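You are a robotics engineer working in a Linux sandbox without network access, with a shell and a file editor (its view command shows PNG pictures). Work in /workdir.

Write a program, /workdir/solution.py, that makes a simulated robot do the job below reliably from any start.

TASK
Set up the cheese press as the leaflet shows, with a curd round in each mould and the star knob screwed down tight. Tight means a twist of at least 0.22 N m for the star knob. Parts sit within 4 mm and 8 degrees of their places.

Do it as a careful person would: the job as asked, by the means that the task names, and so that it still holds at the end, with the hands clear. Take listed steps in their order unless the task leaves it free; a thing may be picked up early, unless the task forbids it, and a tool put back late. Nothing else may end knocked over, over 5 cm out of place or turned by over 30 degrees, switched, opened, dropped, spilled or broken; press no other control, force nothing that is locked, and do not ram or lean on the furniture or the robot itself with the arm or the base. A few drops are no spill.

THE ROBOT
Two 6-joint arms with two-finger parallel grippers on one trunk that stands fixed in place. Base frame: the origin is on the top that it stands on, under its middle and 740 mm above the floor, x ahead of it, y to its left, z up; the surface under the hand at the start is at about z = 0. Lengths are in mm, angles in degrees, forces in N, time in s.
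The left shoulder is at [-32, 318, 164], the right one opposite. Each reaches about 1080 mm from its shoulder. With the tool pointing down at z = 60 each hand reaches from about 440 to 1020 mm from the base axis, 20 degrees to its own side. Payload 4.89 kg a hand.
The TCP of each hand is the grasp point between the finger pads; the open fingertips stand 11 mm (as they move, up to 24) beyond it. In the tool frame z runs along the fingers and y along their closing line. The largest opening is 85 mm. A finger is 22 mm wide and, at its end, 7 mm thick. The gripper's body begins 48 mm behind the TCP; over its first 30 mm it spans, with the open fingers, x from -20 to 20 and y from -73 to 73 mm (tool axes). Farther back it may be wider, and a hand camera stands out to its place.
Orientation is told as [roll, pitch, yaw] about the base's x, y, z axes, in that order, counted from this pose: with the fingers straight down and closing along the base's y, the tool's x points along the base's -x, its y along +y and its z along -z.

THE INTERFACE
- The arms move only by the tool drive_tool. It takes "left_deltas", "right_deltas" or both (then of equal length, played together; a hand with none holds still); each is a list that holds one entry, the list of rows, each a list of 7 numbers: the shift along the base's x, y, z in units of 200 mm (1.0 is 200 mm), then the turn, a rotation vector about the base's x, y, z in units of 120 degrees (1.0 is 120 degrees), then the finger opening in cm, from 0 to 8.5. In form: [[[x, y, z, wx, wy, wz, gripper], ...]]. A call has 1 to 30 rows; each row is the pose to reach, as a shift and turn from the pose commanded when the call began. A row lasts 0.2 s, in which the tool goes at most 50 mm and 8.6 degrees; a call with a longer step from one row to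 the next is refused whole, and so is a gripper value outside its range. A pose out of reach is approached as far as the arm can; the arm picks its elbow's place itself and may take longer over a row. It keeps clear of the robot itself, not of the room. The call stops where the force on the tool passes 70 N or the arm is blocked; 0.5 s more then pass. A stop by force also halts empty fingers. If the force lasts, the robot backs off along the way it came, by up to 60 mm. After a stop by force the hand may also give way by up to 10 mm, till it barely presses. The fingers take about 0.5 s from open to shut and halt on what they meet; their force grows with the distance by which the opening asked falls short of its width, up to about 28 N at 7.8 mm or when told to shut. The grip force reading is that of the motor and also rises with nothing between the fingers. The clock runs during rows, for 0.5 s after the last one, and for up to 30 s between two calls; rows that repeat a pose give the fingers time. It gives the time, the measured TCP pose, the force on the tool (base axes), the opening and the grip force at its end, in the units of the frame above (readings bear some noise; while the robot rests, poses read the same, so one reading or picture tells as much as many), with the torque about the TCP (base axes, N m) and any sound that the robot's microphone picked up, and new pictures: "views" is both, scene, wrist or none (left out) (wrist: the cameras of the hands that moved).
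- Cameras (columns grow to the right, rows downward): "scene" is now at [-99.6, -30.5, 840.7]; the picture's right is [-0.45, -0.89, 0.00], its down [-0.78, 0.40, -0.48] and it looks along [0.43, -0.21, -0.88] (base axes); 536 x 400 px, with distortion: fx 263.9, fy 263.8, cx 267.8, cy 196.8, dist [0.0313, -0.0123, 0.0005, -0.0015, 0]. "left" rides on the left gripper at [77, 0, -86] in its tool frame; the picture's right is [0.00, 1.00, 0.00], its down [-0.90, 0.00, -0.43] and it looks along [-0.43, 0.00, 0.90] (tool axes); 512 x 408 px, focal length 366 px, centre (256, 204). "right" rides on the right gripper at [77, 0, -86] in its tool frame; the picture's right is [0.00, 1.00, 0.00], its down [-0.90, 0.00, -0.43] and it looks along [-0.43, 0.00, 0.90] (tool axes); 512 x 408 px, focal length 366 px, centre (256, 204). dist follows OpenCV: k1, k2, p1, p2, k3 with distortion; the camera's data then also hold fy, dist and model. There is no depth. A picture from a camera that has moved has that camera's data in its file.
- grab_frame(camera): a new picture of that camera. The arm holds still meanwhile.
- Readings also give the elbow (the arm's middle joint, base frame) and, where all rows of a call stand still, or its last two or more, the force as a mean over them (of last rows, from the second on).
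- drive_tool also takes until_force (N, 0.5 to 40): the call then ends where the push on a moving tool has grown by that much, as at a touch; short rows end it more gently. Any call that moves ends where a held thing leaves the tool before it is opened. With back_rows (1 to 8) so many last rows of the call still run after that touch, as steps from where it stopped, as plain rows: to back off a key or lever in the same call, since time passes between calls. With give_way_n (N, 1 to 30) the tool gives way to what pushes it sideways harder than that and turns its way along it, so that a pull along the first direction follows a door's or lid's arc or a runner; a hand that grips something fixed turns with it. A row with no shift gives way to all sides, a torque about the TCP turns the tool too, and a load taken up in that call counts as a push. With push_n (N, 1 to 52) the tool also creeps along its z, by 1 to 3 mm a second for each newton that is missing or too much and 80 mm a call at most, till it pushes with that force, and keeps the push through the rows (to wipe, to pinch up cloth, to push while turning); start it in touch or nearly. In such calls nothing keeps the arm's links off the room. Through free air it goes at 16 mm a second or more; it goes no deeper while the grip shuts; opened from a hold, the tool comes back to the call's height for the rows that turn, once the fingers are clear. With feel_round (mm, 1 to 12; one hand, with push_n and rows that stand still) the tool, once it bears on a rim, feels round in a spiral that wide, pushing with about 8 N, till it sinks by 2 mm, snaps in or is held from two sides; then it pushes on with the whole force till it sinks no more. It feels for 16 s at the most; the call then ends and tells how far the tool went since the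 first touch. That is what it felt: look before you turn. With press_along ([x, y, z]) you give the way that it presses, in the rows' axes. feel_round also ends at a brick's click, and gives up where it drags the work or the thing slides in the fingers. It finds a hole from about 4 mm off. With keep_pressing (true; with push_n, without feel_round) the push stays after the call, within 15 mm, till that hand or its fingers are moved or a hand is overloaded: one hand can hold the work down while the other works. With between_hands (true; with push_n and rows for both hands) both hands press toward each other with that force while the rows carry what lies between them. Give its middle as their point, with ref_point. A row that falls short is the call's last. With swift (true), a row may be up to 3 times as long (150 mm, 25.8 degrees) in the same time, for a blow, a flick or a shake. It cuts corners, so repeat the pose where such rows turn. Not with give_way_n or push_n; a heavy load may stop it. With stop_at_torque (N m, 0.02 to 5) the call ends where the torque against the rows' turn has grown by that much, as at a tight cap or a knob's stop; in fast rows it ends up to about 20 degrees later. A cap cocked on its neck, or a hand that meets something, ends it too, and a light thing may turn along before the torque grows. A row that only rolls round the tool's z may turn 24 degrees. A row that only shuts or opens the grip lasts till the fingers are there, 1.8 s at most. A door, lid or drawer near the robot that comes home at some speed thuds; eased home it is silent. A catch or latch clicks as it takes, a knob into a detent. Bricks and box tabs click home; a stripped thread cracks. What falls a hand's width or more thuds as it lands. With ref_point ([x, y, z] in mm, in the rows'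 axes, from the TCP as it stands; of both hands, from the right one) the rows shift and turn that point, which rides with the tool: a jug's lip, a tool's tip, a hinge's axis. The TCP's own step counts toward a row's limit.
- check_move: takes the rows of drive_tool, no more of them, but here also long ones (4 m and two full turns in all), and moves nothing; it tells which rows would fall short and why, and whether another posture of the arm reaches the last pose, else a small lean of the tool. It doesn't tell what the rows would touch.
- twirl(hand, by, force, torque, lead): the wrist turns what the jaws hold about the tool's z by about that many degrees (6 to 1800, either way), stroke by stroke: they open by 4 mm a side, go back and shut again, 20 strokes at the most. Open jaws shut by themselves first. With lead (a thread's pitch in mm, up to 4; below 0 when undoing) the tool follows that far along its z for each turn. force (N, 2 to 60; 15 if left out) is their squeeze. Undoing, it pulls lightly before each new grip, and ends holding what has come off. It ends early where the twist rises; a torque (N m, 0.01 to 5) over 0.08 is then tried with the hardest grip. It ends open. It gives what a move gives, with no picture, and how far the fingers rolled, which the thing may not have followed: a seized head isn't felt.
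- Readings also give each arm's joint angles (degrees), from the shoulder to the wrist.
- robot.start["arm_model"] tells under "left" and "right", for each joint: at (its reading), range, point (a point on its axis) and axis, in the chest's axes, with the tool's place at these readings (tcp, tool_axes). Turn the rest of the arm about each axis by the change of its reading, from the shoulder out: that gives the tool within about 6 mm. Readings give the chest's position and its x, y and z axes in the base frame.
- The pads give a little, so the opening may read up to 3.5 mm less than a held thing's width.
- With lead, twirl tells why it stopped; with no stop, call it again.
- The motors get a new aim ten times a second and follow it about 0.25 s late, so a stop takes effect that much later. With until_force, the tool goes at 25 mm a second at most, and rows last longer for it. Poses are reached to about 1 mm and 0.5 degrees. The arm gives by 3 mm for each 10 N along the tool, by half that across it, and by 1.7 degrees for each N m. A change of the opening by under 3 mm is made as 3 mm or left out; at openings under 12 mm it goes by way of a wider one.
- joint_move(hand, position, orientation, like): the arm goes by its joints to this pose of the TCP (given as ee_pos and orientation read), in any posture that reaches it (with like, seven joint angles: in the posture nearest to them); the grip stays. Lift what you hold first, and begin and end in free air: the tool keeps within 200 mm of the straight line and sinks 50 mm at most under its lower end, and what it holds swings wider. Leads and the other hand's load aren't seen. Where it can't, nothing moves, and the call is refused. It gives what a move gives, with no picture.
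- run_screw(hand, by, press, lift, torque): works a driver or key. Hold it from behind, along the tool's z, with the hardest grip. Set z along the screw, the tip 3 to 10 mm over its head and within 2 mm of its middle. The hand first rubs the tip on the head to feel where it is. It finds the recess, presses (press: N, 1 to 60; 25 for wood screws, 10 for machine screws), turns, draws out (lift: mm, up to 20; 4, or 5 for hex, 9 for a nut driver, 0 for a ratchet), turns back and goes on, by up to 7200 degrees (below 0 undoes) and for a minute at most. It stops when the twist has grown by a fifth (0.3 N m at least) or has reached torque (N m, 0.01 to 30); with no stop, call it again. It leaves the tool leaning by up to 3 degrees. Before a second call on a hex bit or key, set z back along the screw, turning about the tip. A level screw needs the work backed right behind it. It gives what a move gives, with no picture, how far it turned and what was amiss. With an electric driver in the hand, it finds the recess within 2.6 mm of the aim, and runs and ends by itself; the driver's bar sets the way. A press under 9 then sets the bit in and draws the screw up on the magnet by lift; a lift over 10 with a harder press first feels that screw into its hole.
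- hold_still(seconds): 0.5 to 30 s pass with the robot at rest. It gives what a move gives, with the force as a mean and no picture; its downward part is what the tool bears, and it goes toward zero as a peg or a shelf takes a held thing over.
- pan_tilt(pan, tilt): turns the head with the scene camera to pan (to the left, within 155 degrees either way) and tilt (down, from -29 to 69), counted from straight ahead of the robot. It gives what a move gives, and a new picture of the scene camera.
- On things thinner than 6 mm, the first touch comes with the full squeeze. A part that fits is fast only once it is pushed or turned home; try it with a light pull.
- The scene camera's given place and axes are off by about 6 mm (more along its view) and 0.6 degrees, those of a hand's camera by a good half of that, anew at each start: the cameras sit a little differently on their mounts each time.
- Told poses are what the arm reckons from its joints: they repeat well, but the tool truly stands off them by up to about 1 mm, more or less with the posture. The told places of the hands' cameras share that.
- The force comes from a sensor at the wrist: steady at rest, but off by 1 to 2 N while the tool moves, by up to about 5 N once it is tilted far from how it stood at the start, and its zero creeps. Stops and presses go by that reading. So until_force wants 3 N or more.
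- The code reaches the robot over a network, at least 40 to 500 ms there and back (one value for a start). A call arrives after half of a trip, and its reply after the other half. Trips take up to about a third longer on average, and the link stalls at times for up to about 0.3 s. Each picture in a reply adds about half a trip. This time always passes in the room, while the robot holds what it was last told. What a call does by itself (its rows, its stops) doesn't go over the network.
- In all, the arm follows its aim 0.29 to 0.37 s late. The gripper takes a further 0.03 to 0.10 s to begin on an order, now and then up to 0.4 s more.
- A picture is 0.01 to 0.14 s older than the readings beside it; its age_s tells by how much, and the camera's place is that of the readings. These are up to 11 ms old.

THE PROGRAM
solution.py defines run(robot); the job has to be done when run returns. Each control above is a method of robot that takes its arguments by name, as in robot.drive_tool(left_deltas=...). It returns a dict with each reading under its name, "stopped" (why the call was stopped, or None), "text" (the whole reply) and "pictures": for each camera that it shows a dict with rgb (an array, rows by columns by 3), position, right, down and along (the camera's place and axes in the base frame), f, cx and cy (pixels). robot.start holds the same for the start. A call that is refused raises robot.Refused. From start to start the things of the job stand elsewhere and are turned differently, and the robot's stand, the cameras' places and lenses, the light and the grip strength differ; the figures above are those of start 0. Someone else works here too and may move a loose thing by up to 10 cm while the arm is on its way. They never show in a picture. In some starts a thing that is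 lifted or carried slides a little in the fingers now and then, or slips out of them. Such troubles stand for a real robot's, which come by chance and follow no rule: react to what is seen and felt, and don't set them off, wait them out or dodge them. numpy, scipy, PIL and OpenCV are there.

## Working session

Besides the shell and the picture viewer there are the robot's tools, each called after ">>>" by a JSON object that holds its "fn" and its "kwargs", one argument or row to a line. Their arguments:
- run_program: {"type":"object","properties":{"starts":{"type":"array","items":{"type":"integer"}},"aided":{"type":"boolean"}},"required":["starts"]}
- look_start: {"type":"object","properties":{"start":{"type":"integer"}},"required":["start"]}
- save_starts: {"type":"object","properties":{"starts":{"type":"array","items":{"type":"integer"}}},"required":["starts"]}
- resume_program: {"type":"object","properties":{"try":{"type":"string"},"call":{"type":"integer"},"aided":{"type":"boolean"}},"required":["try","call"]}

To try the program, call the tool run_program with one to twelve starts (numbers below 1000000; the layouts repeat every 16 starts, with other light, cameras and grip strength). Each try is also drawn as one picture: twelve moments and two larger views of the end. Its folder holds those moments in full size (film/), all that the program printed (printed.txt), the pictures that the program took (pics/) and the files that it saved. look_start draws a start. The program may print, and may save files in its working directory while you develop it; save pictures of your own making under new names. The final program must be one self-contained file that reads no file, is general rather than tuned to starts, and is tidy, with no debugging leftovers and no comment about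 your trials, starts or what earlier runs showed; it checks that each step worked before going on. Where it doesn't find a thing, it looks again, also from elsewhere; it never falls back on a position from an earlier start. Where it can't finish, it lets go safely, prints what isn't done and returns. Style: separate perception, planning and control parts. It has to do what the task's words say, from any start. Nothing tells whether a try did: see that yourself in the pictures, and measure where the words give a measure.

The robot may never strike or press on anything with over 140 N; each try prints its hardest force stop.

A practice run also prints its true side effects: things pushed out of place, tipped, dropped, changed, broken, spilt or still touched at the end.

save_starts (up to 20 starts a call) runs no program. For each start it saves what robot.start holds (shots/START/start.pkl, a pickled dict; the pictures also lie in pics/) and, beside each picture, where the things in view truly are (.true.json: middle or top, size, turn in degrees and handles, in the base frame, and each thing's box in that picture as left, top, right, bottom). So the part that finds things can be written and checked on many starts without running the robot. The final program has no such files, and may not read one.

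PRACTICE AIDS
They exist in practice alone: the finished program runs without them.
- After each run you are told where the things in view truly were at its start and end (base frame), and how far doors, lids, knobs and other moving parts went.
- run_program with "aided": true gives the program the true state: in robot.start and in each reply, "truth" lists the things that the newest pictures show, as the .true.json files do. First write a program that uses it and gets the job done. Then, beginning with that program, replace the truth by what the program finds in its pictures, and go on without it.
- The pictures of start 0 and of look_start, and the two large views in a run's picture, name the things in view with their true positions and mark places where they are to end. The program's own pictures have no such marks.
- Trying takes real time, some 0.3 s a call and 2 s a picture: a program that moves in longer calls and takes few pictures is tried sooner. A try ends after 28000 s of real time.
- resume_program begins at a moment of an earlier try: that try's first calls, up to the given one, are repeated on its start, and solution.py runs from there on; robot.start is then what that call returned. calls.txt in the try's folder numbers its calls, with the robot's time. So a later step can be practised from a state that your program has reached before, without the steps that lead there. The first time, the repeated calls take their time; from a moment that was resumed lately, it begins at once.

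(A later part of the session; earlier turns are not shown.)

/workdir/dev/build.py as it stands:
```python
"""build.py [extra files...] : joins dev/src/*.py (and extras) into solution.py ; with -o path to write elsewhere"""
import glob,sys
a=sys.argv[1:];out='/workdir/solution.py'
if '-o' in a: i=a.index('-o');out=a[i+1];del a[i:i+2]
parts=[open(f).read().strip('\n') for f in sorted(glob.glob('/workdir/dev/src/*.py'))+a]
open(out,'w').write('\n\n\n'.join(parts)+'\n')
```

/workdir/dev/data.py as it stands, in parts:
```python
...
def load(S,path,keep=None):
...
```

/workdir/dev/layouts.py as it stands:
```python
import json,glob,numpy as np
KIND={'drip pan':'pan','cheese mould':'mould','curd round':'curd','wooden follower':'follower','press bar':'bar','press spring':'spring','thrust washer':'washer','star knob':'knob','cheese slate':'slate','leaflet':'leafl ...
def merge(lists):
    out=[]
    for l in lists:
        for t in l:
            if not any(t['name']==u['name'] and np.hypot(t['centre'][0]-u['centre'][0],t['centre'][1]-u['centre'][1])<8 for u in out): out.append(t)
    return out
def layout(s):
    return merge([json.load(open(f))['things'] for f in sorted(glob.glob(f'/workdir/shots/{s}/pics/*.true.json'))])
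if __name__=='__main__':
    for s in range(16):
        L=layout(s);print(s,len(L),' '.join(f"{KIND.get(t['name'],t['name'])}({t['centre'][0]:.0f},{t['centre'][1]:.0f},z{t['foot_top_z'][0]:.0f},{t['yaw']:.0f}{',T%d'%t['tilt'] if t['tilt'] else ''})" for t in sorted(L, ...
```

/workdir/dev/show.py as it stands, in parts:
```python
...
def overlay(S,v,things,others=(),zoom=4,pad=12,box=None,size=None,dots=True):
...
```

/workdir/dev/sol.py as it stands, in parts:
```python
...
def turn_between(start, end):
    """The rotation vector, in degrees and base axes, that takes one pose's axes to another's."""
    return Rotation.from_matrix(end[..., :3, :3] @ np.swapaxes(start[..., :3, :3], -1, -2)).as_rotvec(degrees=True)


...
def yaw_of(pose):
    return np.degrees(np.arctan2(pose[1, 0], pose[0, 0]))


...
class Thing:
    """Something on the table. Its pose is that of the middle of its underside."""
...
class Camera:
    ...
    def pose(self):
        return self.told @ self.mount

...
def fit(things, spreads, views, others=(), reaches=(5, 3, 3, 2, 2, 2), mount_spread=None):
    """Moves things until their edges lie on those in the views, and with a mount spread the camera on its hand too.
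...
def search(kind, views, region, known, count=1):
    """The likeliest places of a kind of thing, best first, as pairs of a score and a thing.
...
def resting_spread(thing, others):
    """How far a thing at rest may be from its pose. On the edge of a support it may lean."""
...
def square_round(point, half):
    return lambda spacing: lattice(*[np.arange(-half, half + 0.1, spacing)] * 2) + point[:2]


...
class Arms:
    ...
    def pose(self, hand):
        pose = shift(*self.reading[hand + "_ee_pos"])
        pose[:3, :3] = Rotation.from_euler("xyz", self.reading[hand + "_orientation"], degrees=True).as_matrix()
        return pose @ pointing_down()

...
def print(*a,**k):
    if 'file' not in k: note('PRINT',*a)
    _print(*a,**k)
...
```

```bash
cd /workdir/dev/src; cat 30_grasp.py 32_press.py 40_control.py 45_moves.py
```

```text
# =============================================================================
# PLANNING: grasps, and the ways to and from them
# =============================================================================

def grip_rule(width, pinch, lowest, approaches, hold, release, most_tilt, sites=((0, 0, 0, 0),)):
    """How a kind is held: its width at the pinch's height, how low the pads go and the openings to use.

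    Sites are the x, y and yaw of the hand on the thing, each with a cost.
    """
    return SimpleNamespace(**locals())


PAN_SITES = ([(-32, y, 0, 0) for y in (-44.85, 44.85)] + [(32, y, 0, 8) for y in (-44.85, 44.85)]
             + [(x, 0, 90, 25) for x in (-99.8, 99.8)])
BAR_SITES = [(0, 0, 0, 0), (-30, 0, 0, 14), (-64, 0, 0, 24), (64, 0, 0, 28)]
GRIPS = {"pan": grip_rule(2.3, 15, 5.5, (8,), 0, 8, 15, PAN_SITES),
         "mould": grip_rule(58, 46, 32, (76, 66), 50, 67, 45),
         "curd": grip_rule(48, 42, 35, (68, 57), 44, 57, 15),
         "follower": grip_rule(24, 28, 14, (42, 32), 14, 36, 45),
         "bar": grip_rule(34, 12, 6, (48, 41), 24, 44, 45, BAR_SITES),
         "spring": grip_rule(19, 21, 8, (34, 26), 11, 29, 45),
         "washer": grip_rule(28, 8, 1.8, (42, 35), 18, 36, 15),
         "knob": grip_rule(45, 16, 4, (62, 54), 35, 56, 30)}
PAD_HALF_WIDTH = 11.0
WAY_SHARES = np.array([0.0, 0.07, 0.17, 0.32, 0.52, 0.75, 1.0])
GOOD_MERIT = 52.0


def grasps(kind, lying=False):
    """Tool poses in a thing's frame with their tilts and costs, the cheapest first."""
    rule, result = GRIPS[kind], []
    for tilt in (45, -45, 90) if lying else range(-rule.most_tilt, rule.most_tilt + 1, 15):
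        sine, cosine = abs(np.sin(np.radians(tilt))), np.cos(np.radians(tilt))
        if lying:
            pinch, depth = SHAPES[kind][:, 6].max() / 2, min(10, (rule.width / 2 - 1.2 - PAD_HALF_WIDTH * cosine) / sine)
        else:
            pinch, depth = rule.pinch, (rule.pinch - rule.lowest - PAD_HALF_WIDTH * sine) / cosine
        for x, y, yaw, cost in rule.sites:
            pose = standing(x, y, pinch, yaw) @ pointing_down(0, tilt) @ shift(z=depth - finger_reach(rule.width))
            result.append(SimpleNamespace(pose=pose, tilt=tilt, cost=cost + 0.6 * abs(tilt)))
    return sorted(result, key=lambda grasp: grasp.cost)


def yaws(step):
    return np.array([turn(z=yaw) for yaw in np.arange(0, 360, step)])


def twins(thing):
    """Turns of a thing's frame that leave it looking the same."""
    turns = yaws(SYMMETRY.get(thing.kind, 15))
    if is_lying(thing) and thing.kind in ("spring", "curd"):
        return np.vstack([turns, shift(z=SHAPES[thing.kind][:, 6].max()) @ turn(x=180) @ turns])
    return turns


def exits(end, load, clear_of=None):
    """Straight moves, with their costs, from a grasp into free air. They lie in the plane between the fingers.

    Off a thing that reaches up to a given height, the move is upright.
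    """
    *ends, radius = load.capsule()
    rise = max((clear_of or LOW_TRAVEL) + 12 + radius - moved(end, np.array(ends))[:, 2].min(), LOW_TRAVEL + 32 - end[2, 3])
    if clear_of:
        return [(rise * UP, 0.0)]
    closing = end[:3, 1]
    up = unit(UP - closing * closing[2])
    ahead = np.cross(closing, up)
    lean = np.round(np.degrees(np.arctan2(-end[:3, 2] @ ahead, -end[:3, 2] @ up)))
    angles = {0.0, lean, *np.clip([lean - 35, lean + 35], -50, 50)}
    return [(rise / up[2] * (up + np.tan(np.radians(angle)) * ahead), 0.25 * abs(angle)) for angle in angles]


class Planner:
    """Finds which hand can take a thing where, and how."""

    def __init__(self, room):
        self.room = room
        self.failed = {hand: np.zeros((0, 6)) for hand in HANDS}

    def best_way(self, space, poses, load, openings, near, clear_of=None):
        """The best straight way between free air and the grasp of a load in one of some poses, or None."""
        ends = poses @ inverse(load.pose)
        level = (np.abs(ends[:, 2, 1]) < 0.25) & (ends[:, 2, 2] < -0.65)
        ways = [SimpleNamespace(end=end, out=out, cost=cost) for end in ends[level] for out, cost in exits(end, load, clear_of)]
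        if not ways:
            return None
        tools = np.array([[shift(*(share * way.out)) @ way.end for share in WAY_SHARES] for way in ways])
        joints = joint_angles(space.hand, tools).reshape(len(ways), -1, 6)
        usable = ((joints > JOINT_LOW + 3) & (joints < JOINT_HIGH - 3)).all(axis=(1, 2))
        rows = np.flatnonzero(usable & (joint_distance(joints[:, :1], self.failed[space.hand]) > 60).all(axis=1))
        if not len(rows):
            return None
        margins = space.margins(arm_capsules(space.hand, joints[rows].reshape(-1, 6)), slice(1, 7)).reshape(len(rows), -1)
        margins = np.minimum(margins.min(axis=1), 30 + 2 * space.travel_margins(joints[rows, -1], openings[0], load).clip(None, 0))
        hopes = margins / 2 + 24 - joint_distance(joints[rows, -1], near) / 150 - [ways[row].cost for row in rows]
        best = None
        for hope, row in sorted(zip(hopes[margins > 0], rows[margins > 0]), reverse=True):
            for opening, cost in zip(openings, (0, 10)):
                if best and hope - cost <= best.merit:
                    break
                gap = space.hand_gap(tools[row], hand_slabs(GRIPS[load.kind].width, opening))
                if gap > 1.5 and not clear_of:
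                    gap = min(gap, 2 * space.load_gap(tools[row, 1:], load))
                merit = hope - cost - 2 * max(0.0, 12 - gap)
                if gap > 1.5 and (best is None or merit > best.merit):
                    best = SimpleNamespace(**vars(ways[row]), joints=joints[row], opening=opening, merit=merit, gap=gap)
        return best

    def pick(self, space, thing, grasp, near):
        load = Thing(thing.kind, inverse(grasp.pose))
        return self.best_way(space, thing.pose @ twins(thing), load, GRIPS[thing.kind].approaches, near)

    def place(self, space, load, goal, near):
        return self.best_way(space, goal.poses, load, [GRIPS[load.kind].release], near, goal.clear_of)

    def direct(self, thing, goal, postures, instead_of=None):
        """The best plan to take a thing straight to a goal, or None."""
        spaces, best = [Space(self.room, hand, [instead_of or thing]) for hand in HANDS], None
        for grasp in () if is_lying(thing) else grasps(thing.kind):
            if best and best.merit > GOOD_MERIT - grasp.cost + 8 * (grasp.cost == best.grasp.cost):
                break
            for space in spaces if thing.kind != "knob" or not grasp.tilt else ():
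                pick = self.pick(space, thing, grasp, postures[space.hand])
                place = pick and self.place(space, Thing(thing.kind, inverse(grasp.pose)), goal, pick.joints[-1])
                if place and (best is None or pick.merit + place.merit - grasp.cost > best.merit):
                    best = SimpleNamespace(thing=thing, hand=space.hand, grasp=grasp, pick=pick, place=place, goal=goal,
                                           merit=pick.merit + place.merit - grasp.cost)
        return best

    def rests(self, kind, hands, attitude, without=()):
        """Goals on the bare table with room for a thing in some attitude, the handiest for some hands first."""
        spots, size = at_height(self.room.bare_cells, 0.0), SKINS[kind][:, 0].max()
        room = cKDTree(self.room.obstacles(without).data[:, :2]).query(spots[:, :2])[0]
        room = np.minimum(room, self.room.within_edges(spots).min(axis=1) - 30) - size
        reaches = np.array([np.linalg.norm((spots - FOOT[hand])[:, :2], axis=1) for hand in hands])
        costs = (np.abs(reaches - 560) - 180).clip(0).sum(axis=0) + 3 * (70 - room).clip(0)
        costs += 0.15 * np.linalg.norm(spots - self.room.all("base")[0].pose[:3, 3], axis=1)
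        order = np.argsort(costs)
        return [SimpleNamespace(poses=shift(*spot) @ yaws(15) @ attitude, clear_of=None, side=None)
                for spot in spots[order][room[order] > 15][:12]]

    def staged(self, thing, goal, postures):
        """A plan to set a thing down where it is easier to take, or None."""
        spaces = {hand: Space(self.room, hand, [thing]) for hand in HANDS}
        plain = Thing(thing.kind, inverse(grasps(thing.kind)[0].pose))
        takers = [hand for hand in HANDS if self.place(spaces[hand], plain, goal, postures[hand])]
        picks = [(pick.merit - grasp.cost, hand, grasp, pick) for grasp in grasps(thing.kind, is_lying(thing)) for hand in HANDS
                 for pick in [self.pick(spaces[hand], thing, grasp, postures[hand])] if pick]
        for merit, hand, grasp, pick in sorted(picks, key=lambda entry: -entry[0])[:4]:
            load, stays_lying = Thing(thing.kind, inverse(grasp.pose)), grasp.tilt == 90
            attitude = shift(*-thing.middle[:2], -thing.points()[:, 2].min()) @ pick.end @ load.pose if stays_lying else np.eye(4)
            for rest in self.rests(thing.kind, {hand, hand if hand in takers else OTHER[hand]}, attitude, [thing]):
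                place = self.place(spaces[hand], load, rest, pick.joints[-1])
                if place and (stays_lying or self.direct(Thing(thing.kind, place.end @ load.pose), goal, postures, thing)):
                    return SimpleNamespace(thing=thing, hand=hand, grasp=grasp, pick=pick, place=place, goal=rest, merit=merit)
        return None
# =============================================================================
# PLANNING: what goes where on the press
# =============================================================================

STEPS = ("pan", "mould", "mould", "curd", "curd", "follower", "follower", "bar", "spring", "washer", "knob")
CARRIER = {"pan": "base", "mould": "pan", "curd": "mould", "follower": "curd",
           "bar": "follower", "spring": "bar", "washer": "spring", "knob": "washer"}
SEAT_HEIGHT = {"pan": 24.0, "mould": 27.0, "curd": 31.5, "follower": 77.5,
               "bar": 111.5, "spring": 127.5, "washer": 157.0, "knob": POST_TOP - 4}
ENTRY_HEIGHT = {"mould": 36.0, "curd": 83.0, "follower": 83.0}
CURD_DROP = 18.0


class Press:
    """The base and the parts that are on it so far."""

    def __init__(self, base):
        self.base = base
        self.parts = {}

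    def sides(self, kind):
        """The free places for a kind: either side of the post, or on it."""
        return [side for side in ((-1, 1) if STEPS.count(kind) == 2 else (0,)) if (kind, side) not in self.parts]

    def guides(self, kind, side):
        """The things that a part has to fit onto or into."""
        if kind == "mould":
            return [self.parts["pan", 0]]
        if kind in ("curd", "follower"):
            return [self.parts["mould", side]]
        return [self.base] + ([self.parts["follower", -1], self.parts["follower", 1]] if kind == "bar" else [])

    def seat(self, kind, side):
        """The pose in which a part belongs."""
        guides = self.guides(kind, side)
        x, y, _ = moved(guides[0].pose, np.array([side * SEAT_OFFSET * (kind == "mould"), 0.0, 0.0]))
        yaw = yaw_of(self.base.pose)
        if kind == "bar":
            along = guides[2].pose[:2, 3] - guides[1].pose[:2, 3]
            yaw = np.degrees(np.arctan2(along[1], along[0]))
        return standing(x, y, self.base.pose[2, 3] + SEAT_HEIGHT[kind], yaw)

    def goal(self, kind, side):
        """The poses in which the hand may let go of a part."""
        pose = shift(z=CURD_DROP * (kind == "curd")) @ self.seat(kind, side)
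        return SimpleNamespace(poses=pose @ yaws(180 if kind in ("pan", "bar") else 15), clear_of=POST_TOP, side=side)
# =============================================================================
# CONTROL
# =============================================================================

class Arms:
    """Moves the two arms and keeps their latest readings."""

    def __init__(self, robot):
        self.robot, self.reading = robot, robot.start
        self.opening = dict.fromkeys(HANDS, WIDE_OPEN)
        self.optics = {camera: Optics(picture, self.pose(camera) if camera in HANDS else np.eye(4))
                       for camera, picture in robot.start["pictures"].items()}

    def call(self, control, **arguments):
        try:
            self.reading = {**self.reading, "stopped": None, **getattr(self.robot, control)(**arguments)}
        except self.robot.Refused as refusal:
            raise Trouble(f"{control} was refused: {refusal}") from refusal
        return self.reading

    def pose(self, hand):
        pose = shift(*self.reading[hand + "_ee_pos"])
        pose[:3, :3] = Rotation.from_euler("xyz", self.reading[hand + "_orientation"], degrees=True).as_matrix()
        return pose @ pointing_down()

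    def joints(self, hand):
        return np.delete(np.array(self.reading[hand + "_joint angles"], float), 2)

    def width(self, hand):
        return self.reading[hand + "_grip_width"]

    def drive(self, hand, poses, **options):
        """One call that takes the tool through poses. Tells why it was stopped, if it was."""
        start = self.pose(hand)
        rows = np.column_stack([(poses[:, :3, 3] - start[:3, 3]) / 200, turn_between(start, poses) / 120,
                                np.full(len(poses), self.opening[hand] / 10)])
        return self.call("drive_tool", **{hand + "_deltas": [rows.tolist()]}, **options)["stopped"]

    def play(self, hand, poses):
        """Takes the tool through any number of poses, and checks that it got there."""
        while len(poses):
            swings = np.linalg.norm(turn_between(np.concatenate([[self.pose(hand)], poses[:-1]]), poses), axis=1)
            count = min(30, np.searchsorted(np.cumsum(swings), 165.0))
            stopped = self.drive(hand, poses[:count])
            reached, wanted, poses = self.pose(hand), poses[count - 1], poses[count:]
            if stopped:
                raise Trouble(f"the {hand} arm was stopped: {stopped}")
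            if np.linalg.norm((reached - wanted)[:3, 3]) > 5 or np.linalg.norm(turn_between(reached, wanted)) > 2.5:
                raise Trouble(f"the {hand} arm fell short")

    def line(self, hand, pose, step=45.0):
        self.play(hand, steps_between(self.pose(hand), pose, step))

    def feel(self, hand, pose, force, step=5.0):
        """Goes slowly towards a pose until the hand is pushed with a force. Tells how far off it then is."""
        poses = steps_between(self.pose(hand), pose, step)
        for first in range(0, len(poses), 30):
            if self.drive(hand, poses[first:first + 30], until_force=force):
                break
        return np.linalg.norm((self.pose(hand) - pose)[:3, 3])

    def follow(self, hand, postures):
        """Goes through postures in straight joint moves."""
        legs = [np.linspace(one, other, int(joint_distance(one, other) / 2) + 2)
                for one, other in zip(postures, postures[1:])]
        tools = tool_poses(hand, np.vstack(legs))
        rows = np.maximum(np.linalg.norm(np.diff(tools[:, :3, 3], axis=0), axis=1) / 42,
                          np.linalg.norm(turn_between(tools[:-1], tools[1:]), axis=1) / 7.4).cumsum()
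        eased = np.concatenate([[0.4], np.arange(1.1, rows[-1] - 0.4), [rows[-1] - 0.4]]).clip(0, rows[-1])
        self.play(hand, tools[np.append(np.searchsorted(rows, np.sort(eased)) + 1, -1)])

    def grip(self, hand, opening):
        self.opening[hand] = float(np.clip(opening, 0, WIDE_OPEN))
        self.drive(hand, self.pose(hand)[None])

    def surroundings(self, hand):
        """What of the robot may stand in a camera's view."""
        links = [some(arm_capsules(arm, self.joints(arm)), slice(0, 5 if arm == hand else None)) for arm in HANDS]
        return [(ones[0], others[0], radii) for ones, others, radii in links]

    def view(self, camera):
        """The view in the latest reply."""
        hand = {"tool": self.pose(camera), "opening": self.width(camera)} if camera in HANDS else {}
        return self.optics[camera].view(self.reading["pictures"][camera], capsules=self.surroundings(camera), **hand)

    def look(self, hand):
        self.call("grab_frame", camera=hand)
        return self.view(hand)

    def look_round(self, pan, tilt):
        self.call("pan_tilt", pan=pan, tilt=tilt)
        return self.view("scene")


class Mover:
    """Takes the arms about the room, and each one out of the other's way."""

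    def __init__(self, arms, room):
        self.arms, self.room = arms, room
        self.load = dict.fromkeys(HANDS)

    def space(self, hand, without=()):
        return Space(self.room, hand, without, self.arms.joints(OTHER[hand]))

    def travel(self, hand, goal):
        route = self.space(hand).route(self.arms.joints(hand), goal, self.arms.opening[hand], self.load[hand])
        if joint_distance(route[0], route[-1]) > 2:
            self.arms.follow(hand, route)

    def make_room(self, hand, postures, always=False):
        """Folds the other arm away if it stands too near to postures of this one."""
        other, wanted = OTHER[hand], arm_capsules(hand, postures, WIDE_OPEN, self.load[hand])
        if not always and arm_gaps(other, self.arms.joints(other)[None], wanted)[0] > 60:
            return
        rests = folded(np.arange(-160.0, 161.0, 16.0), [np.clip(self.arms.joints(other)[5], -120, 120)])
        rests = rests[self.space(other).travel_margins(rests) > 5]
        gaps = arm_gaps(other, rests, wanted)
        merits = np.minimum(gaps, 60) * 10 + np.minimum(gaps, 300) - joint_distance(rests, self.arms.joints(other)) / 25
        for rest in rests[np.argsort(-merits)[:3]]:
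            try:
                return self.travel(other, rest)
            except Trouble as trouble:
                print(trouble)
        raise Trouble(f"the {other} arm cannot be folded away")

    def try_travel(self, hand, goal):
        try:
            self.travel(hand, goal)
        except Trouble as trouble:
            print(f"A viewpoint was left out: {trouble}.")
            return False
        return True
```

```bash
cd /workdir/dev/src; cat 50_scout.py 55_handle.py 60_job.py
```

```text
class Scout:
    """Looks the table over with the cameras and fills the room with what it finds."""

    def __init__(self, arms, mover, overviews):
        self.arms, self.mover, self.room, self.overviews = arms, mover, mover.room, overviews

    def tour(self, survey, least_gain):
        """Pictures from high up, by one hand after the other."""
        views = {hand: [] for hand in HANDS}
        for hand in HANDS:
            middle = joint_angles(hand, np.array([shift(350, y, 340) @ pointing_down() for y in (-200, 0, 200)]))
            self.mover.make_room(hand, middle[np.isfinite(middle).all(axis=1)], always=True)
            survey.prepare(hand, self.arms.joints(OTHER[hand]))
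            while (posture := survey.next_posture(self.arms.joints(hand), least_gain)) is not None:
                if self.mover.try_travel(hand, posture):
                    views[hand].append(self.arms.look(hand))
                    survey.note(views[hand][-1])
        return views

    def lacking(self):
        return [kind for kind, (count, _) in INVENTORY.items()
                if kind not in SUPPORTS and len(self.room.all(kind)) < count]

    def survey(self, overviews):
        """Looks, and looks again from elsewhere, until nothing is lacking. Then maps the rest of the table."""
        survey, views = Survey(self.room, self.arms.optics), {hand: [] for hand in HANDS}
        for view in overviews:
            survey.note(view, worth=0.0)
        for least_gain in (7.0, 1.2, 0.4):
            for hand, more in self.tour(survey, least_gain).items():
                views[hand] += more
            table = take_stock(self.room, views["left"] + views["right"], overviews)
            for hand in HANDS:
                self.arms.optics[hand].mount = calibrate(views[hand], self.room.things) if views[hand] else self.arms.optics[hand].mount
            if not self.lacking():
                break
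            survey.need = np.maximum(survey.need, 0.03)
        self.room.clutter, self.room.bare_cells = table.clutter(self.room.things), table.open_cells()
        if self.room.all("leaflet"):
            self.room.travel_height = LOW_TRAVEL

    def calibrate(self, hand):
        """Finds exactly where a hand's camera sits, from views all round a large thing."""
        postures = calibration_postures(Space(self.room, hand), self.room.things, self.arms.optics[hand])
        if len(postures) < 3:
            raise Trouble(f"the {hand} camera has nothing near enough to be checked against")
        self.mover.make_room(hand, postures)
        if self.arms.joints(hand)[5] > 0:
            postures = postures[::-1]
        views = [self.arms.look(hand) for posture in postures if self.mover.try_travel(hand, posture)]
        self.arms.optics[hand].mount = calibrate(views, self.room.things)
class Handler:
    """Takes things, carries them and sets them down or into the press."""

    def __init__(self, arms, mover, planner):
        self.arms, self.mover, self.room, self.planner = arms, mover, mover.room, planner

    def held(self, hand):
        load = self.mover.load[hand]
        return Thing(load.kind, self.arms.pose(hand) @ load.pose)

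    def take(self, plan):
        """Picks a thing up. Tells if it did, rather than finding that the plan no longer fits."""
        arms, hand, thing, rule = self.arms, plan.hand, plan.thing, GRIPS[plan.thing.kind]
        self.mover.make_room(hand, np.vstack([plan.pick.joints, plan.place.joints]))
        arms.opening[hand] = plan.pick.opening
        self.mover.travel(hand, plan.pick.joints[-1])
        grasp, planned, views = inverse(thing.pose) @ plan.pick.end, thing.points(), [arms.look(hand)]
        if not locate(thing, views, self.room.things):
            self.room.things.remove(thing)
            raise Trouble(f"the {thing.kind} is not where it was seen")
        change = np.linalg.norm(thing.points() - planned, axis=1).max()
        note("hover", thing.kind, round(change, 1), thing.pose[:3, 3], round(tilt_of(thing.pose), 1))
        if change > np.clip(plan.pick.gap - 1.5, 2.0, 6.0):
            return False
        hover = shift(*plan.pick.out) @ thing.pose @ grasp
        arms.line(hand, hover)
        short = arms.feel(hand, thing.pose @ grasp, 5.0)
        if short > 2.0:
            arms.line(hand, hover, 20.0)
            raise Trouble(f"the hand stopped {short:.0f} mm before the {thing.kind}")
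        views.append(arms.look(hand))
        before = thing.pose
        if not is_lying(thing):
            share = fit([thing], [resting_spread(thing, self.room.things)], views[1:], self.room.things, (8, 6, 4, 3, 3, 3))[0]
            note("down", round(share, 2), (inverse(arms.pose(hand)) @ thing.pose)[:3, 3] - (inverse(arms.pose(hand)) @ before)[:3, 3])
            if share < 0.35 or np.linalg.norm((thing.pose - before)[:3, 3]) > 3:
                arms.line(hand, hover, 20.0)
                return False
            thing.pose = before
        load = Thing(thing.kind, inverse(arms.pose(hand)) @ thing.pose @ grasp @ inverse(plan.grasp.pose))
        load.pose = shift(y=(inverse(plan.grasp.pose) - load.pose)[1, 3]) @ load.pose
        arms.grip(hand, rule.hold)
        if not self.holds(hand, thing.kind):
            width = arms.width(hand)
            arms.grip(hand, plan.pick.opening)
            arms.line(hand, hover, 20.0)
            raise Trouble(f"the fingers closed to {width:.0f} mm on the {thing.kind}")
        self.room.things.remove(thing)
        self.mover.load[hand] = load
        arms.line(hand, hover, 15.0)
        self.check_load(hand, arms.look(hand))
        return True

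    def holds(self, hand, kind):
        return -4.5 < self.arms.width(hand) - GRIPS[kind].width < 3.0

    def check_load(self, hand, view):
        """Measures how the load sits in the fingers."""
        thing, load = self.held(hand), self.mover.load[hand]
        spread = np.array([2.0, 0.5, 0.8, 2.0, 2.5, 2.0 * (thing.kind in SYMMETRY) + 0.01])
        share = fit([thing], [spread], [view], (), COARSE_TO_FINE)[0]
        pose = inverse(view.tool) @ thing.pose
        note("held", round(share, 2), (pose - load.pose)[:3, 3], turn_between(load.pose, pose), self.arms.width(hand))
        if share < 0.3 or not self.holds(hand, thing.kind):
            raise Trouble(f"the {thing.kind} has slipped")
        load.pose = pose

    def let_go(self, hand, out):
        thing = self.held(hand)
        self.arms.grip(hand, GRIPS[thing.kind].release)
        self.mover.load[hand] = None
        self.room.things.append(thing)
        self.arms.line(hand, shift(*out) @ self.arms.pose(hand), 20.0)
        return thing

    def set_down(self, plan):
        arms, hand = self.arms, plan.hand
        self.mover.travel(hand, plan.place.joints[-1])
        self.check_load(hand, arms.look(hand))
        end = plan.place.end @ inverse(plan.grasp.pose) @ inverse(self.mover.load[hand].pose)
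        arms.line(hand, shift(*plan.place.out) @ end)
        arms.feel(hand, shift(*10 * unit(plan.place.out)) @ end, 4.0)
        arms.feel(hand, shift(z=-1.0) @ end, 3.0, 2.0)
        self.let_go(hand, plan.place.out)

    def measure_guides(self, hand, guides, views):
        others = self.room.things + [self.held(hand)]
        before = [guide.pose for guide in guides]
        spreads = [np.array([3.0, 3.0, 0.5, 0.05, 0.05, 2.0 * (guide.kind in SYMMETRY) + 0.01]) for guide in guides]
        shares = fit(guides, spreads, views, others, COARSE_TO_FINE[2:])
        note("guides", np.round(shares, 2), [(guide.pose - pose)[:3, 3] for guide, pose in zip(guides, before)])
        return min(shares) > 0.35

    def insert(self, plan, press):
        """Lowers the load onto its seat, lets go and checks it there."""
        arms, hand, kind, side = self.arms, plan.hand, plan.thing.kind, plan.goal.side
        load, guides = self.mover.load[hand], press.guides(kind, side)
        twin = turn(z=np.round(yaw_of(inverse(press.seat(kind, side)) @ plan.place.end @ inverse(plan.grasp.pose)) / 15) * 15)

        def above(height):
            return shift(z=height) @ press.seat(kind, side) @ twin @ inverse(load.pose)

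        hover = shift(*plan.place.out) @ plan.place.end
        self.mover.travel(hand, viewing_posture(self.mover.space(hand), hover, load, guides, arms.optics[hand]))
        view = arms.look(hand)
        self.check_load(hand, view)
        if not self.measure_guides(hand, guides, [view]):
            raise Trouble(f"the place for the {kind} is not as it was")
        seat = press.seat(kind, side)[2, 3]
        entry, depth = ENTRY_HEIGHT.get(kind, POST_TOP) - SEAT_HEIGHT[kind], CURD_DROP * (kind == "curd")
        arms.line(hand, above(depth + plan.place.out[2]))
        arms.feel(hand, above(entry + 10), 5.0)
        view = arms.look(hand)
        self.check_load(hand, view)
        probe = [Thing(guide.kind, guide.pose) for guide in guides]
        for guide in guides:
            self.room.things.remove(guide)
        self.measure_guides(hand, probe, [view])
        self.room.things += guides
        arms.line(hand, above(entry + 4))
        arms.feel(hand, above(max(entry - 8, depth)), 4.0, 1.5)
        note("entry", self.held(hand).pose[2, 3] - seat, entry)
        if self.held(hand).pose[2, 3] - seat > max(entry - 6, depth + 2) and kind != "knob":
            raise Trouble(f"the {kind} does not go in")
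        if entry - 8 > depth + 10:
            arms.feel(hand, above(depth + 8), 8.0)
        if kind != "curd":
            arms.feel(hand, above(depth - 6), 4.0, 1.5)
        note("seated", self.held(hand).pose[2, 3] - seat)
        if kind == "knob":
            return self.tighten(hand, press)
        part = self.let_go(hand, plan.place.out)
        part.pose = press.seat(kind, side) @ twin
        before = part.pose
        share = fit([part], [np.array([2.0, 2.0, 3.0, 2.0, 2.0, 2.0 * (kind in SYMMETRY) + 0.01])], [arms.look(hand)],
                    self.room.things, COARSE_TO_FINE[2:])[0]
        note("placed", round(share, 2), (part.pose - before)[:3, 3], turn_between(before, part.pose))
        part.pose = standing(*part.pose[:2, 3], before[2, 3], yaw_of(part.pose))
        press.parts[kind, side] = part

    def tighten(self, hand, press):
        for _ in range(6):
            reply = self.arms.call("twirl", hand=hand, by=1800, force=25, torque=0.3, lead=1.5)
            self.arms.look(hand)
            if reply["stopped"]:
                break
        self.arms.opening[hand] = 60.0
        press.parts["knob", 0] = self.let_go(hand, 60 * UP)
        self.arms.look(hand)
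class Job:
    """Sets up the press, step by step."""

    def __init__(self, robot):
        self.arms = Arms(robot)

    def prepare(self):
        overviews = [self.arms.view("scene")]
        for hand in HANDS:
            pose = self.arms.pose(hand)
            self.arms.line(hand, shift(z=max(0.0, 340 - pose[2, 3])) @ pose)
        overviews += [self.arms.look_round(pan, 55) for pan in (-60, 55)]
        self.room = Room(find_table(overviews))
        self.mover, self.planner = Mover(self.arms, self.room), Planner(self.room)
        self.scout, self.handler = Scout(self.arms, self.mover, overviews), Handler(self.arms, self.mover, self.planner)
        self.scout.survey(overviews)
        if not self.room.all("base"):
            raise Trouble("the press base was not found")
        for hand in HANDS[::-1]:
            self.scout.calibrate(hand)
        self.press = Press(self.room.all("base")[0])

    def plan(self, kind):
        loose = [thing for thing in self.room.all(kind) if thing not in self.press.parts.values()]
        if not loose:
            raise Trouble(f"the {kind} was not found")
        postures = {hand: self.arms.joints(hand) for hand in HANDS}
        tasks = [(thing, self.press.goal(kind, side)) for thing in loose for side in self.press.sides(kind)]
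        for way in (self.planner.direct, self.planner.staged):
            plans = [plan for thing, goal in tasks if (plan := way(thing, goal, postures))]
            if plans:
                return max(plans, key=lambda plan: plan.merit)
        raise Trouble(f"no hand can take the {kind}")

    def step(self, kind):
        for _ in range(6):
            plan = self.plan(kind)
            note("plan", kind, plan.hand, plan.grasp.tilt, plan.goal.side, round(plan.pick.gap), round(plan.merit))
            if self.handler.take(plan):
                if plan.goal.side is not None:
                    return self.handler.insert(plan, self.press)
                self.handler.set_down(plan)
        raise Trouble(f"the {kind} could not be fitted")

    def do(self):
        self.prepare()
        for kind in STEPS:
            self.step(kind)


def run(robot):
    try:
        Job(robot).do()
    except Trouble as trouble:
        print(f"Not done: {trouble}.")
```

```bash
cd /workdir; cat dev/data.py dev/show.py dev/fake.py dev/aid.py; grep -v text runs/012_start2/notes.txt | cut -c1-200 | tail -30; cat runs/012_start2/printed.txt | head -30
```

```text
"""loads logged pictures as Views"""
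import pickle,glob,cv2,numpy as np
from layouts import KIND,merge
class _R: Refused=Exception
def load(S,path,keep=None):
    out=[];O={}
    for l in pickle.load(open(path,'rb')):
        for cam,p in l['picture'].items():
            if l['tag']=='scene' and cam!='scene': continue
            if keep and not keep(l): continue
            p=dict(p);p['rgb']=cv2.imdecode(p['rgb'],1)
            r=_R();r.start=dict(l['reading'],pictures={cam:p});a=S.Arms(r);a.optics[cam]=O.setdefault(cam,a.optics[cam])
            v=a.view(cam)
            if l.get('mount') is not None: v.mount=l['mount']
            v.cam=cam;v.tag=l['tag'];v.truth=l['reading'].get('truth',[]);v.raw=p['rgb'];v.reading=l['reading'];v.extra=l.get('extra');v.log=l;out.append(v)
    return out
def true_thing(S,t):
    k=KIND.get(t['name'])
    if k is None: return None
    return S.Thing(k,S.standing(*t['centre'][:2],t['foot_top_z'][0],t['yaw']))
def surveys():
    return {int(p.split('start')[1].split('/')[0]):p for p in sorted(glob.glob('/workdir/runs/009_*/log.pkl')+glob.glob('/workdir/runs/010_*/log.pkl'))}
import cv2,numpy as np,json
def fileview(S,path,opening=None):
    d=json.load(open(path.replace('.png','.json')));d['rgb']=cv2.imread(path)[...,::-1].copy()
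    cam,_=S.camera_of(d)
    M=np.eye(4);M[:3,:3]=S.Rotation.from_matrix(np.array([[0,1,0],[-0.9026,0,-0.4305],[-0.4305,0,0.9026]]).T).as_matrix();M[:3,3]=[77,0,-86]
    v=S.View(d,tool=cam@S.inverse(M),opening=opening or 85.);v.raw=d['rgb'];return v
def overlay(S,v,things,others=(),zoom=4,pad=12,box=None,size=None,dots=True):
    P=[v.pixels(S.moved(t.pose,S.visible_edges(v,t,others)[0])) for t in things]
    A=np.vstack(P)
    if box is None:
        if not len(A): return np.zeros((50,50,3),np.uint8)
        box=(*np.maximum(A.min(0)-pad,0).astype(int),*(A.max(0)+pad).astype(int))
    x0,y0,x1,y1=box
    im=v.raw[y0:y1,x0:x1,::-1]
    if size: zoom=size/max(im.shape[:2])
    im=cv2.resize(im,None,fx=zoom,fy=zoom,interpolation=cv2.INTER_CUBIC)
    im=np.clip(255*(im/255.)**0.75*1.1,0,255).astype(np.uint8)
    if dots:
      for p in A: cv2.circle(im,tuple((((p-(x0,y0)+.5)*zoom-.5)*16).astype(int)),14,(0,0,255),-1,cv2.LINE_AA,4)
    return im
"""a kinematic stand-in for the robot, to test planning offline"""
import pickle,numpy as np
from scipy.spatial.transform import Rotation
class Fake:
    class Refused(Exception): pass
    def __init__(s,S,start):
        s.S=S;s.start=pickle.load(open(f'/workdir/shots/{start}/start.pkl','rb'));s.o=dict(s.start);s.t=0
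        a=S.Arms(s);s.T={h:a.pose(h) for h in S.HANDS};s.path=[]
    def drive_tool(s,left_deltas=None,right_deltas=None,**kw):
        S=s.S
        for h,d in (('left',left_deltas),('right',right_deltas)):
            if d is None: continue
            rows=np.array(d[0]);assert 1<=len(rows)<=30
            T0=s.T[h];P=T0
            for r in rows:
                T=S.turn(*(r[3:6]*120))@T0;T[:3,3]=T0[:3,3]+r[:3]*200
                assert np.linalg.norm(T[:3,3]-P[:3,3])<=50 and np.linalg.norm(S.turn_between(P,T))<=8.6,(T-P)
                P=T
            s.T[h]=P;q=S.joint_angles(h,P)[0];assert np.isfinite(q).all()
            s.o[h+'_ee_pos']=P[:3,3].round(1);s.o[h+'_orientation']=Rotation.from_matrix((P@S.pointing_down())[:3,:3]).as_euler('xyz',degrees=True)
            s.o[h+'_joint angles']=np.insert(q,2,0);s.o[h+'_grip_width']=rows[-1,6]*10;s.t+=0.2*len(rows)+0.8
        s.o['time_s']=round(s.t,1);return dict(s.o)
    def grab_frame(s,camera): return dict(s.o,pictures={camera:dict(s.start['pictures'][camera])})
    def pan_tilt(s,pan,tilt): return s.grab_frame('scene')
import pickle,time
KIND={'drip pan':'pan','cheese mould':'mould','curd round':'curd','wooden follower':'follower','press bar':'bar','press spring':'spring','thrust washer':'washer','star knob':'knob','cheese slate':'slate','leaflet':'leaflet','drying board':'board','press base':'base'}
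LOG=[]
def logged(arms,tag,extra=None):
    o=arms.reading
    LOG.append(dict(tag=tag,extra=extra,reading={k:o[k] for k in o if k not in('pictures','text','arm_model')},picture={c:dict(p,rgb=cv2.imencode('.png',p['rgb'])[1]) for c,p in o['pictures'].items()}))
def savelog(): pickle.dump(LOG,open('log.pkl','wb'))
def note(*a):
    with open('notes.txt','a') as f: print(*a,file=f)
def layout_room(s):
    room=Room(np.array(LAYOUTS[s]['edges']));room.travel_height=LOW_TRAVEL
    for k,x,y,z,yaw,tilt,foot in LAYOUTS[s]['things']:
        if k in SKINS:
            pose=standing(x,y,0 if tilt else foot,yaw)
            if tilt==90: pose=standing(x,y,9.7,yaw+90)@turn(y=90)@shift(z=-14.5)
            elif tilt: pose=standing(x,y,z-23,yaw)
            room.things.append(Thing(k,pose))
        else: room.clutter=np.vstack([room.clutter,skin([disc(65,0,90,x,y)],12)])
    return room
def which_layout(robot):
    T=robot.start['truth']
    return max(LAYOUTS,key=lambda s:sum(any(np.hypot(t['centre'][0]-u[1],t['centre'][1]-u[2])<3 for u in LAYOUTS[s]['things']) for t in T))
def aided_start(robot):
    arms=Arms(robot);room=layout_room(which_layout(robot));mover=Mover(arms,room)
    for h in HANDS:
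        p=arms.pose(h);p[2,3]=max(p[2,3],340);arms.line(h,p)
    return arms,room,mover
17@48 PRINT A viewpoint was left out: the left arm fell short.
19@50 PRINT A viewpoint was left out: there is no free way for the left arm.
38@102 PRINT A viewpoint was left out: there is no free way for the left arm.
38@102 PRINT A viewpoint was left out: there is no free way for the left arm.
38@102 PRINT A viewpoint was left out: there is no free way for the left arm.
38@102 PRINT A viewpoint was left out: there is no free way for the left arm.
38@102 PRINT A viewpoint was left out: there is no free way for the left arm.
38@102 PRINT A viewpoint was left out: there is no free way for the left arm.
38@102 PRINT A viewpoint was left out: there is no free way for the left arm.
79@255 plan pan left 0 0 30 61
82@263 PRINT Not done: the pan is not where it was seen.
A viewpoint was left out: the left arm fell short.
A viewpoint was left out: there is no free way for the left arm.
A viewpoint was left out: there is no free way for the left arm.
A viewpoint was left out: there is no free way for the left arm.
A viewpoint was left out: there is no free way for the left arm.
A viewpoint was left out: there is no free way for the left arm.
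A viewpoint was left out: there is no free way for the left arm.
A viewpoint was left out: there is no free way for the left arm.
A viewpoint was left out: there is no free way for the left arm.
Not done: the pan is not where it was seen.
```

```bash
cd /workdir/dev; export OMP_NUM_THREADS=1 OPENBLAS_NUM_THREADS=1; python3 build.py -o sol.py; cat > tmp.py <<'E'
import sol as S,numpy as np,cv2,data,show
np.set_printoptions(precision=1,suppress=True,linewidth=200)
V=data.load(S,'/workdir/runs/012_start2/log.pkl')
for v in V: print(v.log['n'],v.cam,v.tag,v.tool[:3,3] if v.tool is not None else '',v.mount[:3,3],S.turn_between(np.eye(4),v.mount))
v=V[-1];T=[S.Thing(k,p) for k,p in v.log['things']]
for t in T: print(t.kind,t.pose[:3,3],round(S.yaw_of(t.pose)))
pan=[t for t in T if t.kind=='pan'][0];others=[t for t in T if t is not pan]
for sc,g in S.search('pan',[v],S.square_round(pan.middle,130),others): print(sc,g.pose[:3,3],S.yaw_of(g.pose), S.fit([g],[S.resting_spread(g,others)],[v],others,S.COARSE_TO_FINE))
cv2.imwrite('/workdir/view/a.png',show.overlay(S,v,[pan],T,box=(0,0,512,408),zoom=2))
E
python3 tmp.py
```

```text
3 scene prepare  [0. 0. 0.] [0. 0. 0.]
4 scene prepare  [0. 0. 0.] [0. 0. 0.]
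8 left tour [ 269.8 -179.9  335.3] [0. 0. 0.] [0. 0. 0.]
10 left tour [540.2  -0.5 335. ] [0. 0. 0.] [0. 0. 0.]
12 left tour [ 449.4 -359.9  335. ] [0. 0. 0.] [0. 0. 0.]
14 left tour [ 269.9 -449.6  334.5] [0. 0. 0.] [0. 0. 0.]
16 left tour [630.3  -0.2 335.3] [0. 0. 0.] [0. 0. 0.]
19 left tour [-359.9   90.3  334.8] [0. 0. 0.] [0. 0. 0.]
21 left tour [  89.7 -181.1  335.1] [0. 0. 0.] [0. 0. 0.]
23 left tour [360.2 360.6 335.3] [0. 0. 0.] [0. 0. 0.]
25 left tour [270.1 449.9 335. ] [0. 0. 0.] [0. 0. 0.]
27 left tour [-89.9 179.8 334.3] [0. 0. 0.] [0. 0. 0.]
29 left tour [  -0.1 -179.6  335.8] [0. 0. 0.] [0. 0. 0.]
31 left tour [ 359.8 -449.5  334.4] [0. 0. 0.] [0. 0. 0.]
33 left tour [ 720.6 -180.1  334.9] [0. 0. 0.] [0. 0. 0.]
36 left tour [629.5  89.9 335.3] [0. 0. 0.] [0. 0. 0.]
38 left tour [ 270.4 -450.1  334.9] [0. 0. 0.] [0. 0. 0.]
40 left tour [-269.9   90.5  334.7] [0. 0. 0.] [0. 0. 0.]
42 left tour [ 90.  539.2 335.6] [0. 0. 0.] [0. 0. 0.]
47 right tour [ 630.  -809.9  334.1] [0. 0. 0.] [0. 0. 0.]
49 right tour [ 810.1 -629.2  335.7] [0. 0. 0.] [0. 0. 0.]
51 right tour [ 540.2 -810.7  334.7] [0. 0. 0.] [0. 0. 0.]
54 right tour [-180.3 -270.8  335. ] [0. 0. 0.] [0. 0. 0.]
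56 right calibrate [ 254.3 -263.4  251.4] [ 0.9  3.  -0.4] [-0.  -0.6  0.2]
58 right calibrate [ 289.9 -264.5  330.6] [ 0.9  3.  -0.4] [-0.  -0.6  0.2]
60 right calibrate [ 308.1 -293.7  252. ] [ 0.9  3.  -0.4] [-0.  -0.6  0.2]
62 right calibrate [ 290.  -324.6  330.6] [ 0.9  3.  -0.4] [-0.  -0.6  0.2]
64 right calibrate [ 254.6 -325.   251.1] [ 0.9  3.  -0.4] [-0.  -0.6  0.2]
66 right calibrate [ 239.4 -306.6  331.2] [ 0.9  3.  -0.4] [-0.  -0.6  0.2]
69 left calibrate [ 244.4 -272.4  251. ] [ 1.   0.3 -8.3] [0.2 0.  0.1]
71 left calibrate [ 237.3 -294.5  331.7] [ 1.   0.3 -8.3] [0.2 0.  0.1]
73 left calibrate [ 253.1 -325.   251.4] [ 1.   0.3 -8.3] [0.2 0.  0.1]
75 left calibrate [ 289.3 -324.6  331.4] [ 1.   0.3 -8.3] [0.2 0.  0.1]
77 left calibrate [ 306.5 -294.9  251.4] [ 1.   0.3 -8.3] [0.2 0.  0.1]
79 left calibrate [ 289.  -264.1  331.5] [ 1.   0.3 -8.3] [0.2 0.  0.1]
82 left take [  12.4 -231.8  152.4] [ 1.3  0.3 -9. ] [ 0.2 -0.   0.1]
leaflet [592. 104.   0.] -33
base [ 272.4 -294.7    0.2] 135
pan [  -2.4 -178.8   -0.7] 51
board [ 549.1 -401.3   -0.2] 135
slate [ 412.7 -491.2    0.2] 135
bar [178.8 -69.1   0.5] 13
mould [ 348.9 -185.9   -0.4] 0
mould [385.3 -46.1   0.3] 0
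follower [ 660.1 -325.7    0.5] 0
follower [ 479.6 -243.6    0.5] 0
curd [ 222.7 -543.7   -0.3] 0
curd [ 559.7 -537.     0.1] 0
knob [ 382.3 -450.1    5.8] 3
washer [ 441.5 -542.1    5.5] 0
spring [ 432.5 -395.     0. ] 0
0.4147379 [   2.6 -188.8    0. ] 48.00000000000001 [np.float64(0.41762298519579444)]
0.26043072 [ -72.4 -253.8    0. ] 44.0 [np.float64(0.5887000592070676)]
0.19561014 [  32.6 -133.8    0. ] 52.0 [np.float64(0.34380885990808757)]
0.16020769 [ -32.4 -233.8    0. ] 59.99999999999999 [np.float64(0.20669839927791864)]
0.15836146 [ -72.4 -193.8    0. ] 144.0 [np.float64(0.36956085336053834)]
0.15030436 [  22.6 -223.8    0. ] 0.0 [np.float64(0.26609379051961546)]
0.14422062 [-102.4 -223.8    0. ] 176.0 [np.float64(0.23909536622228758)]
```

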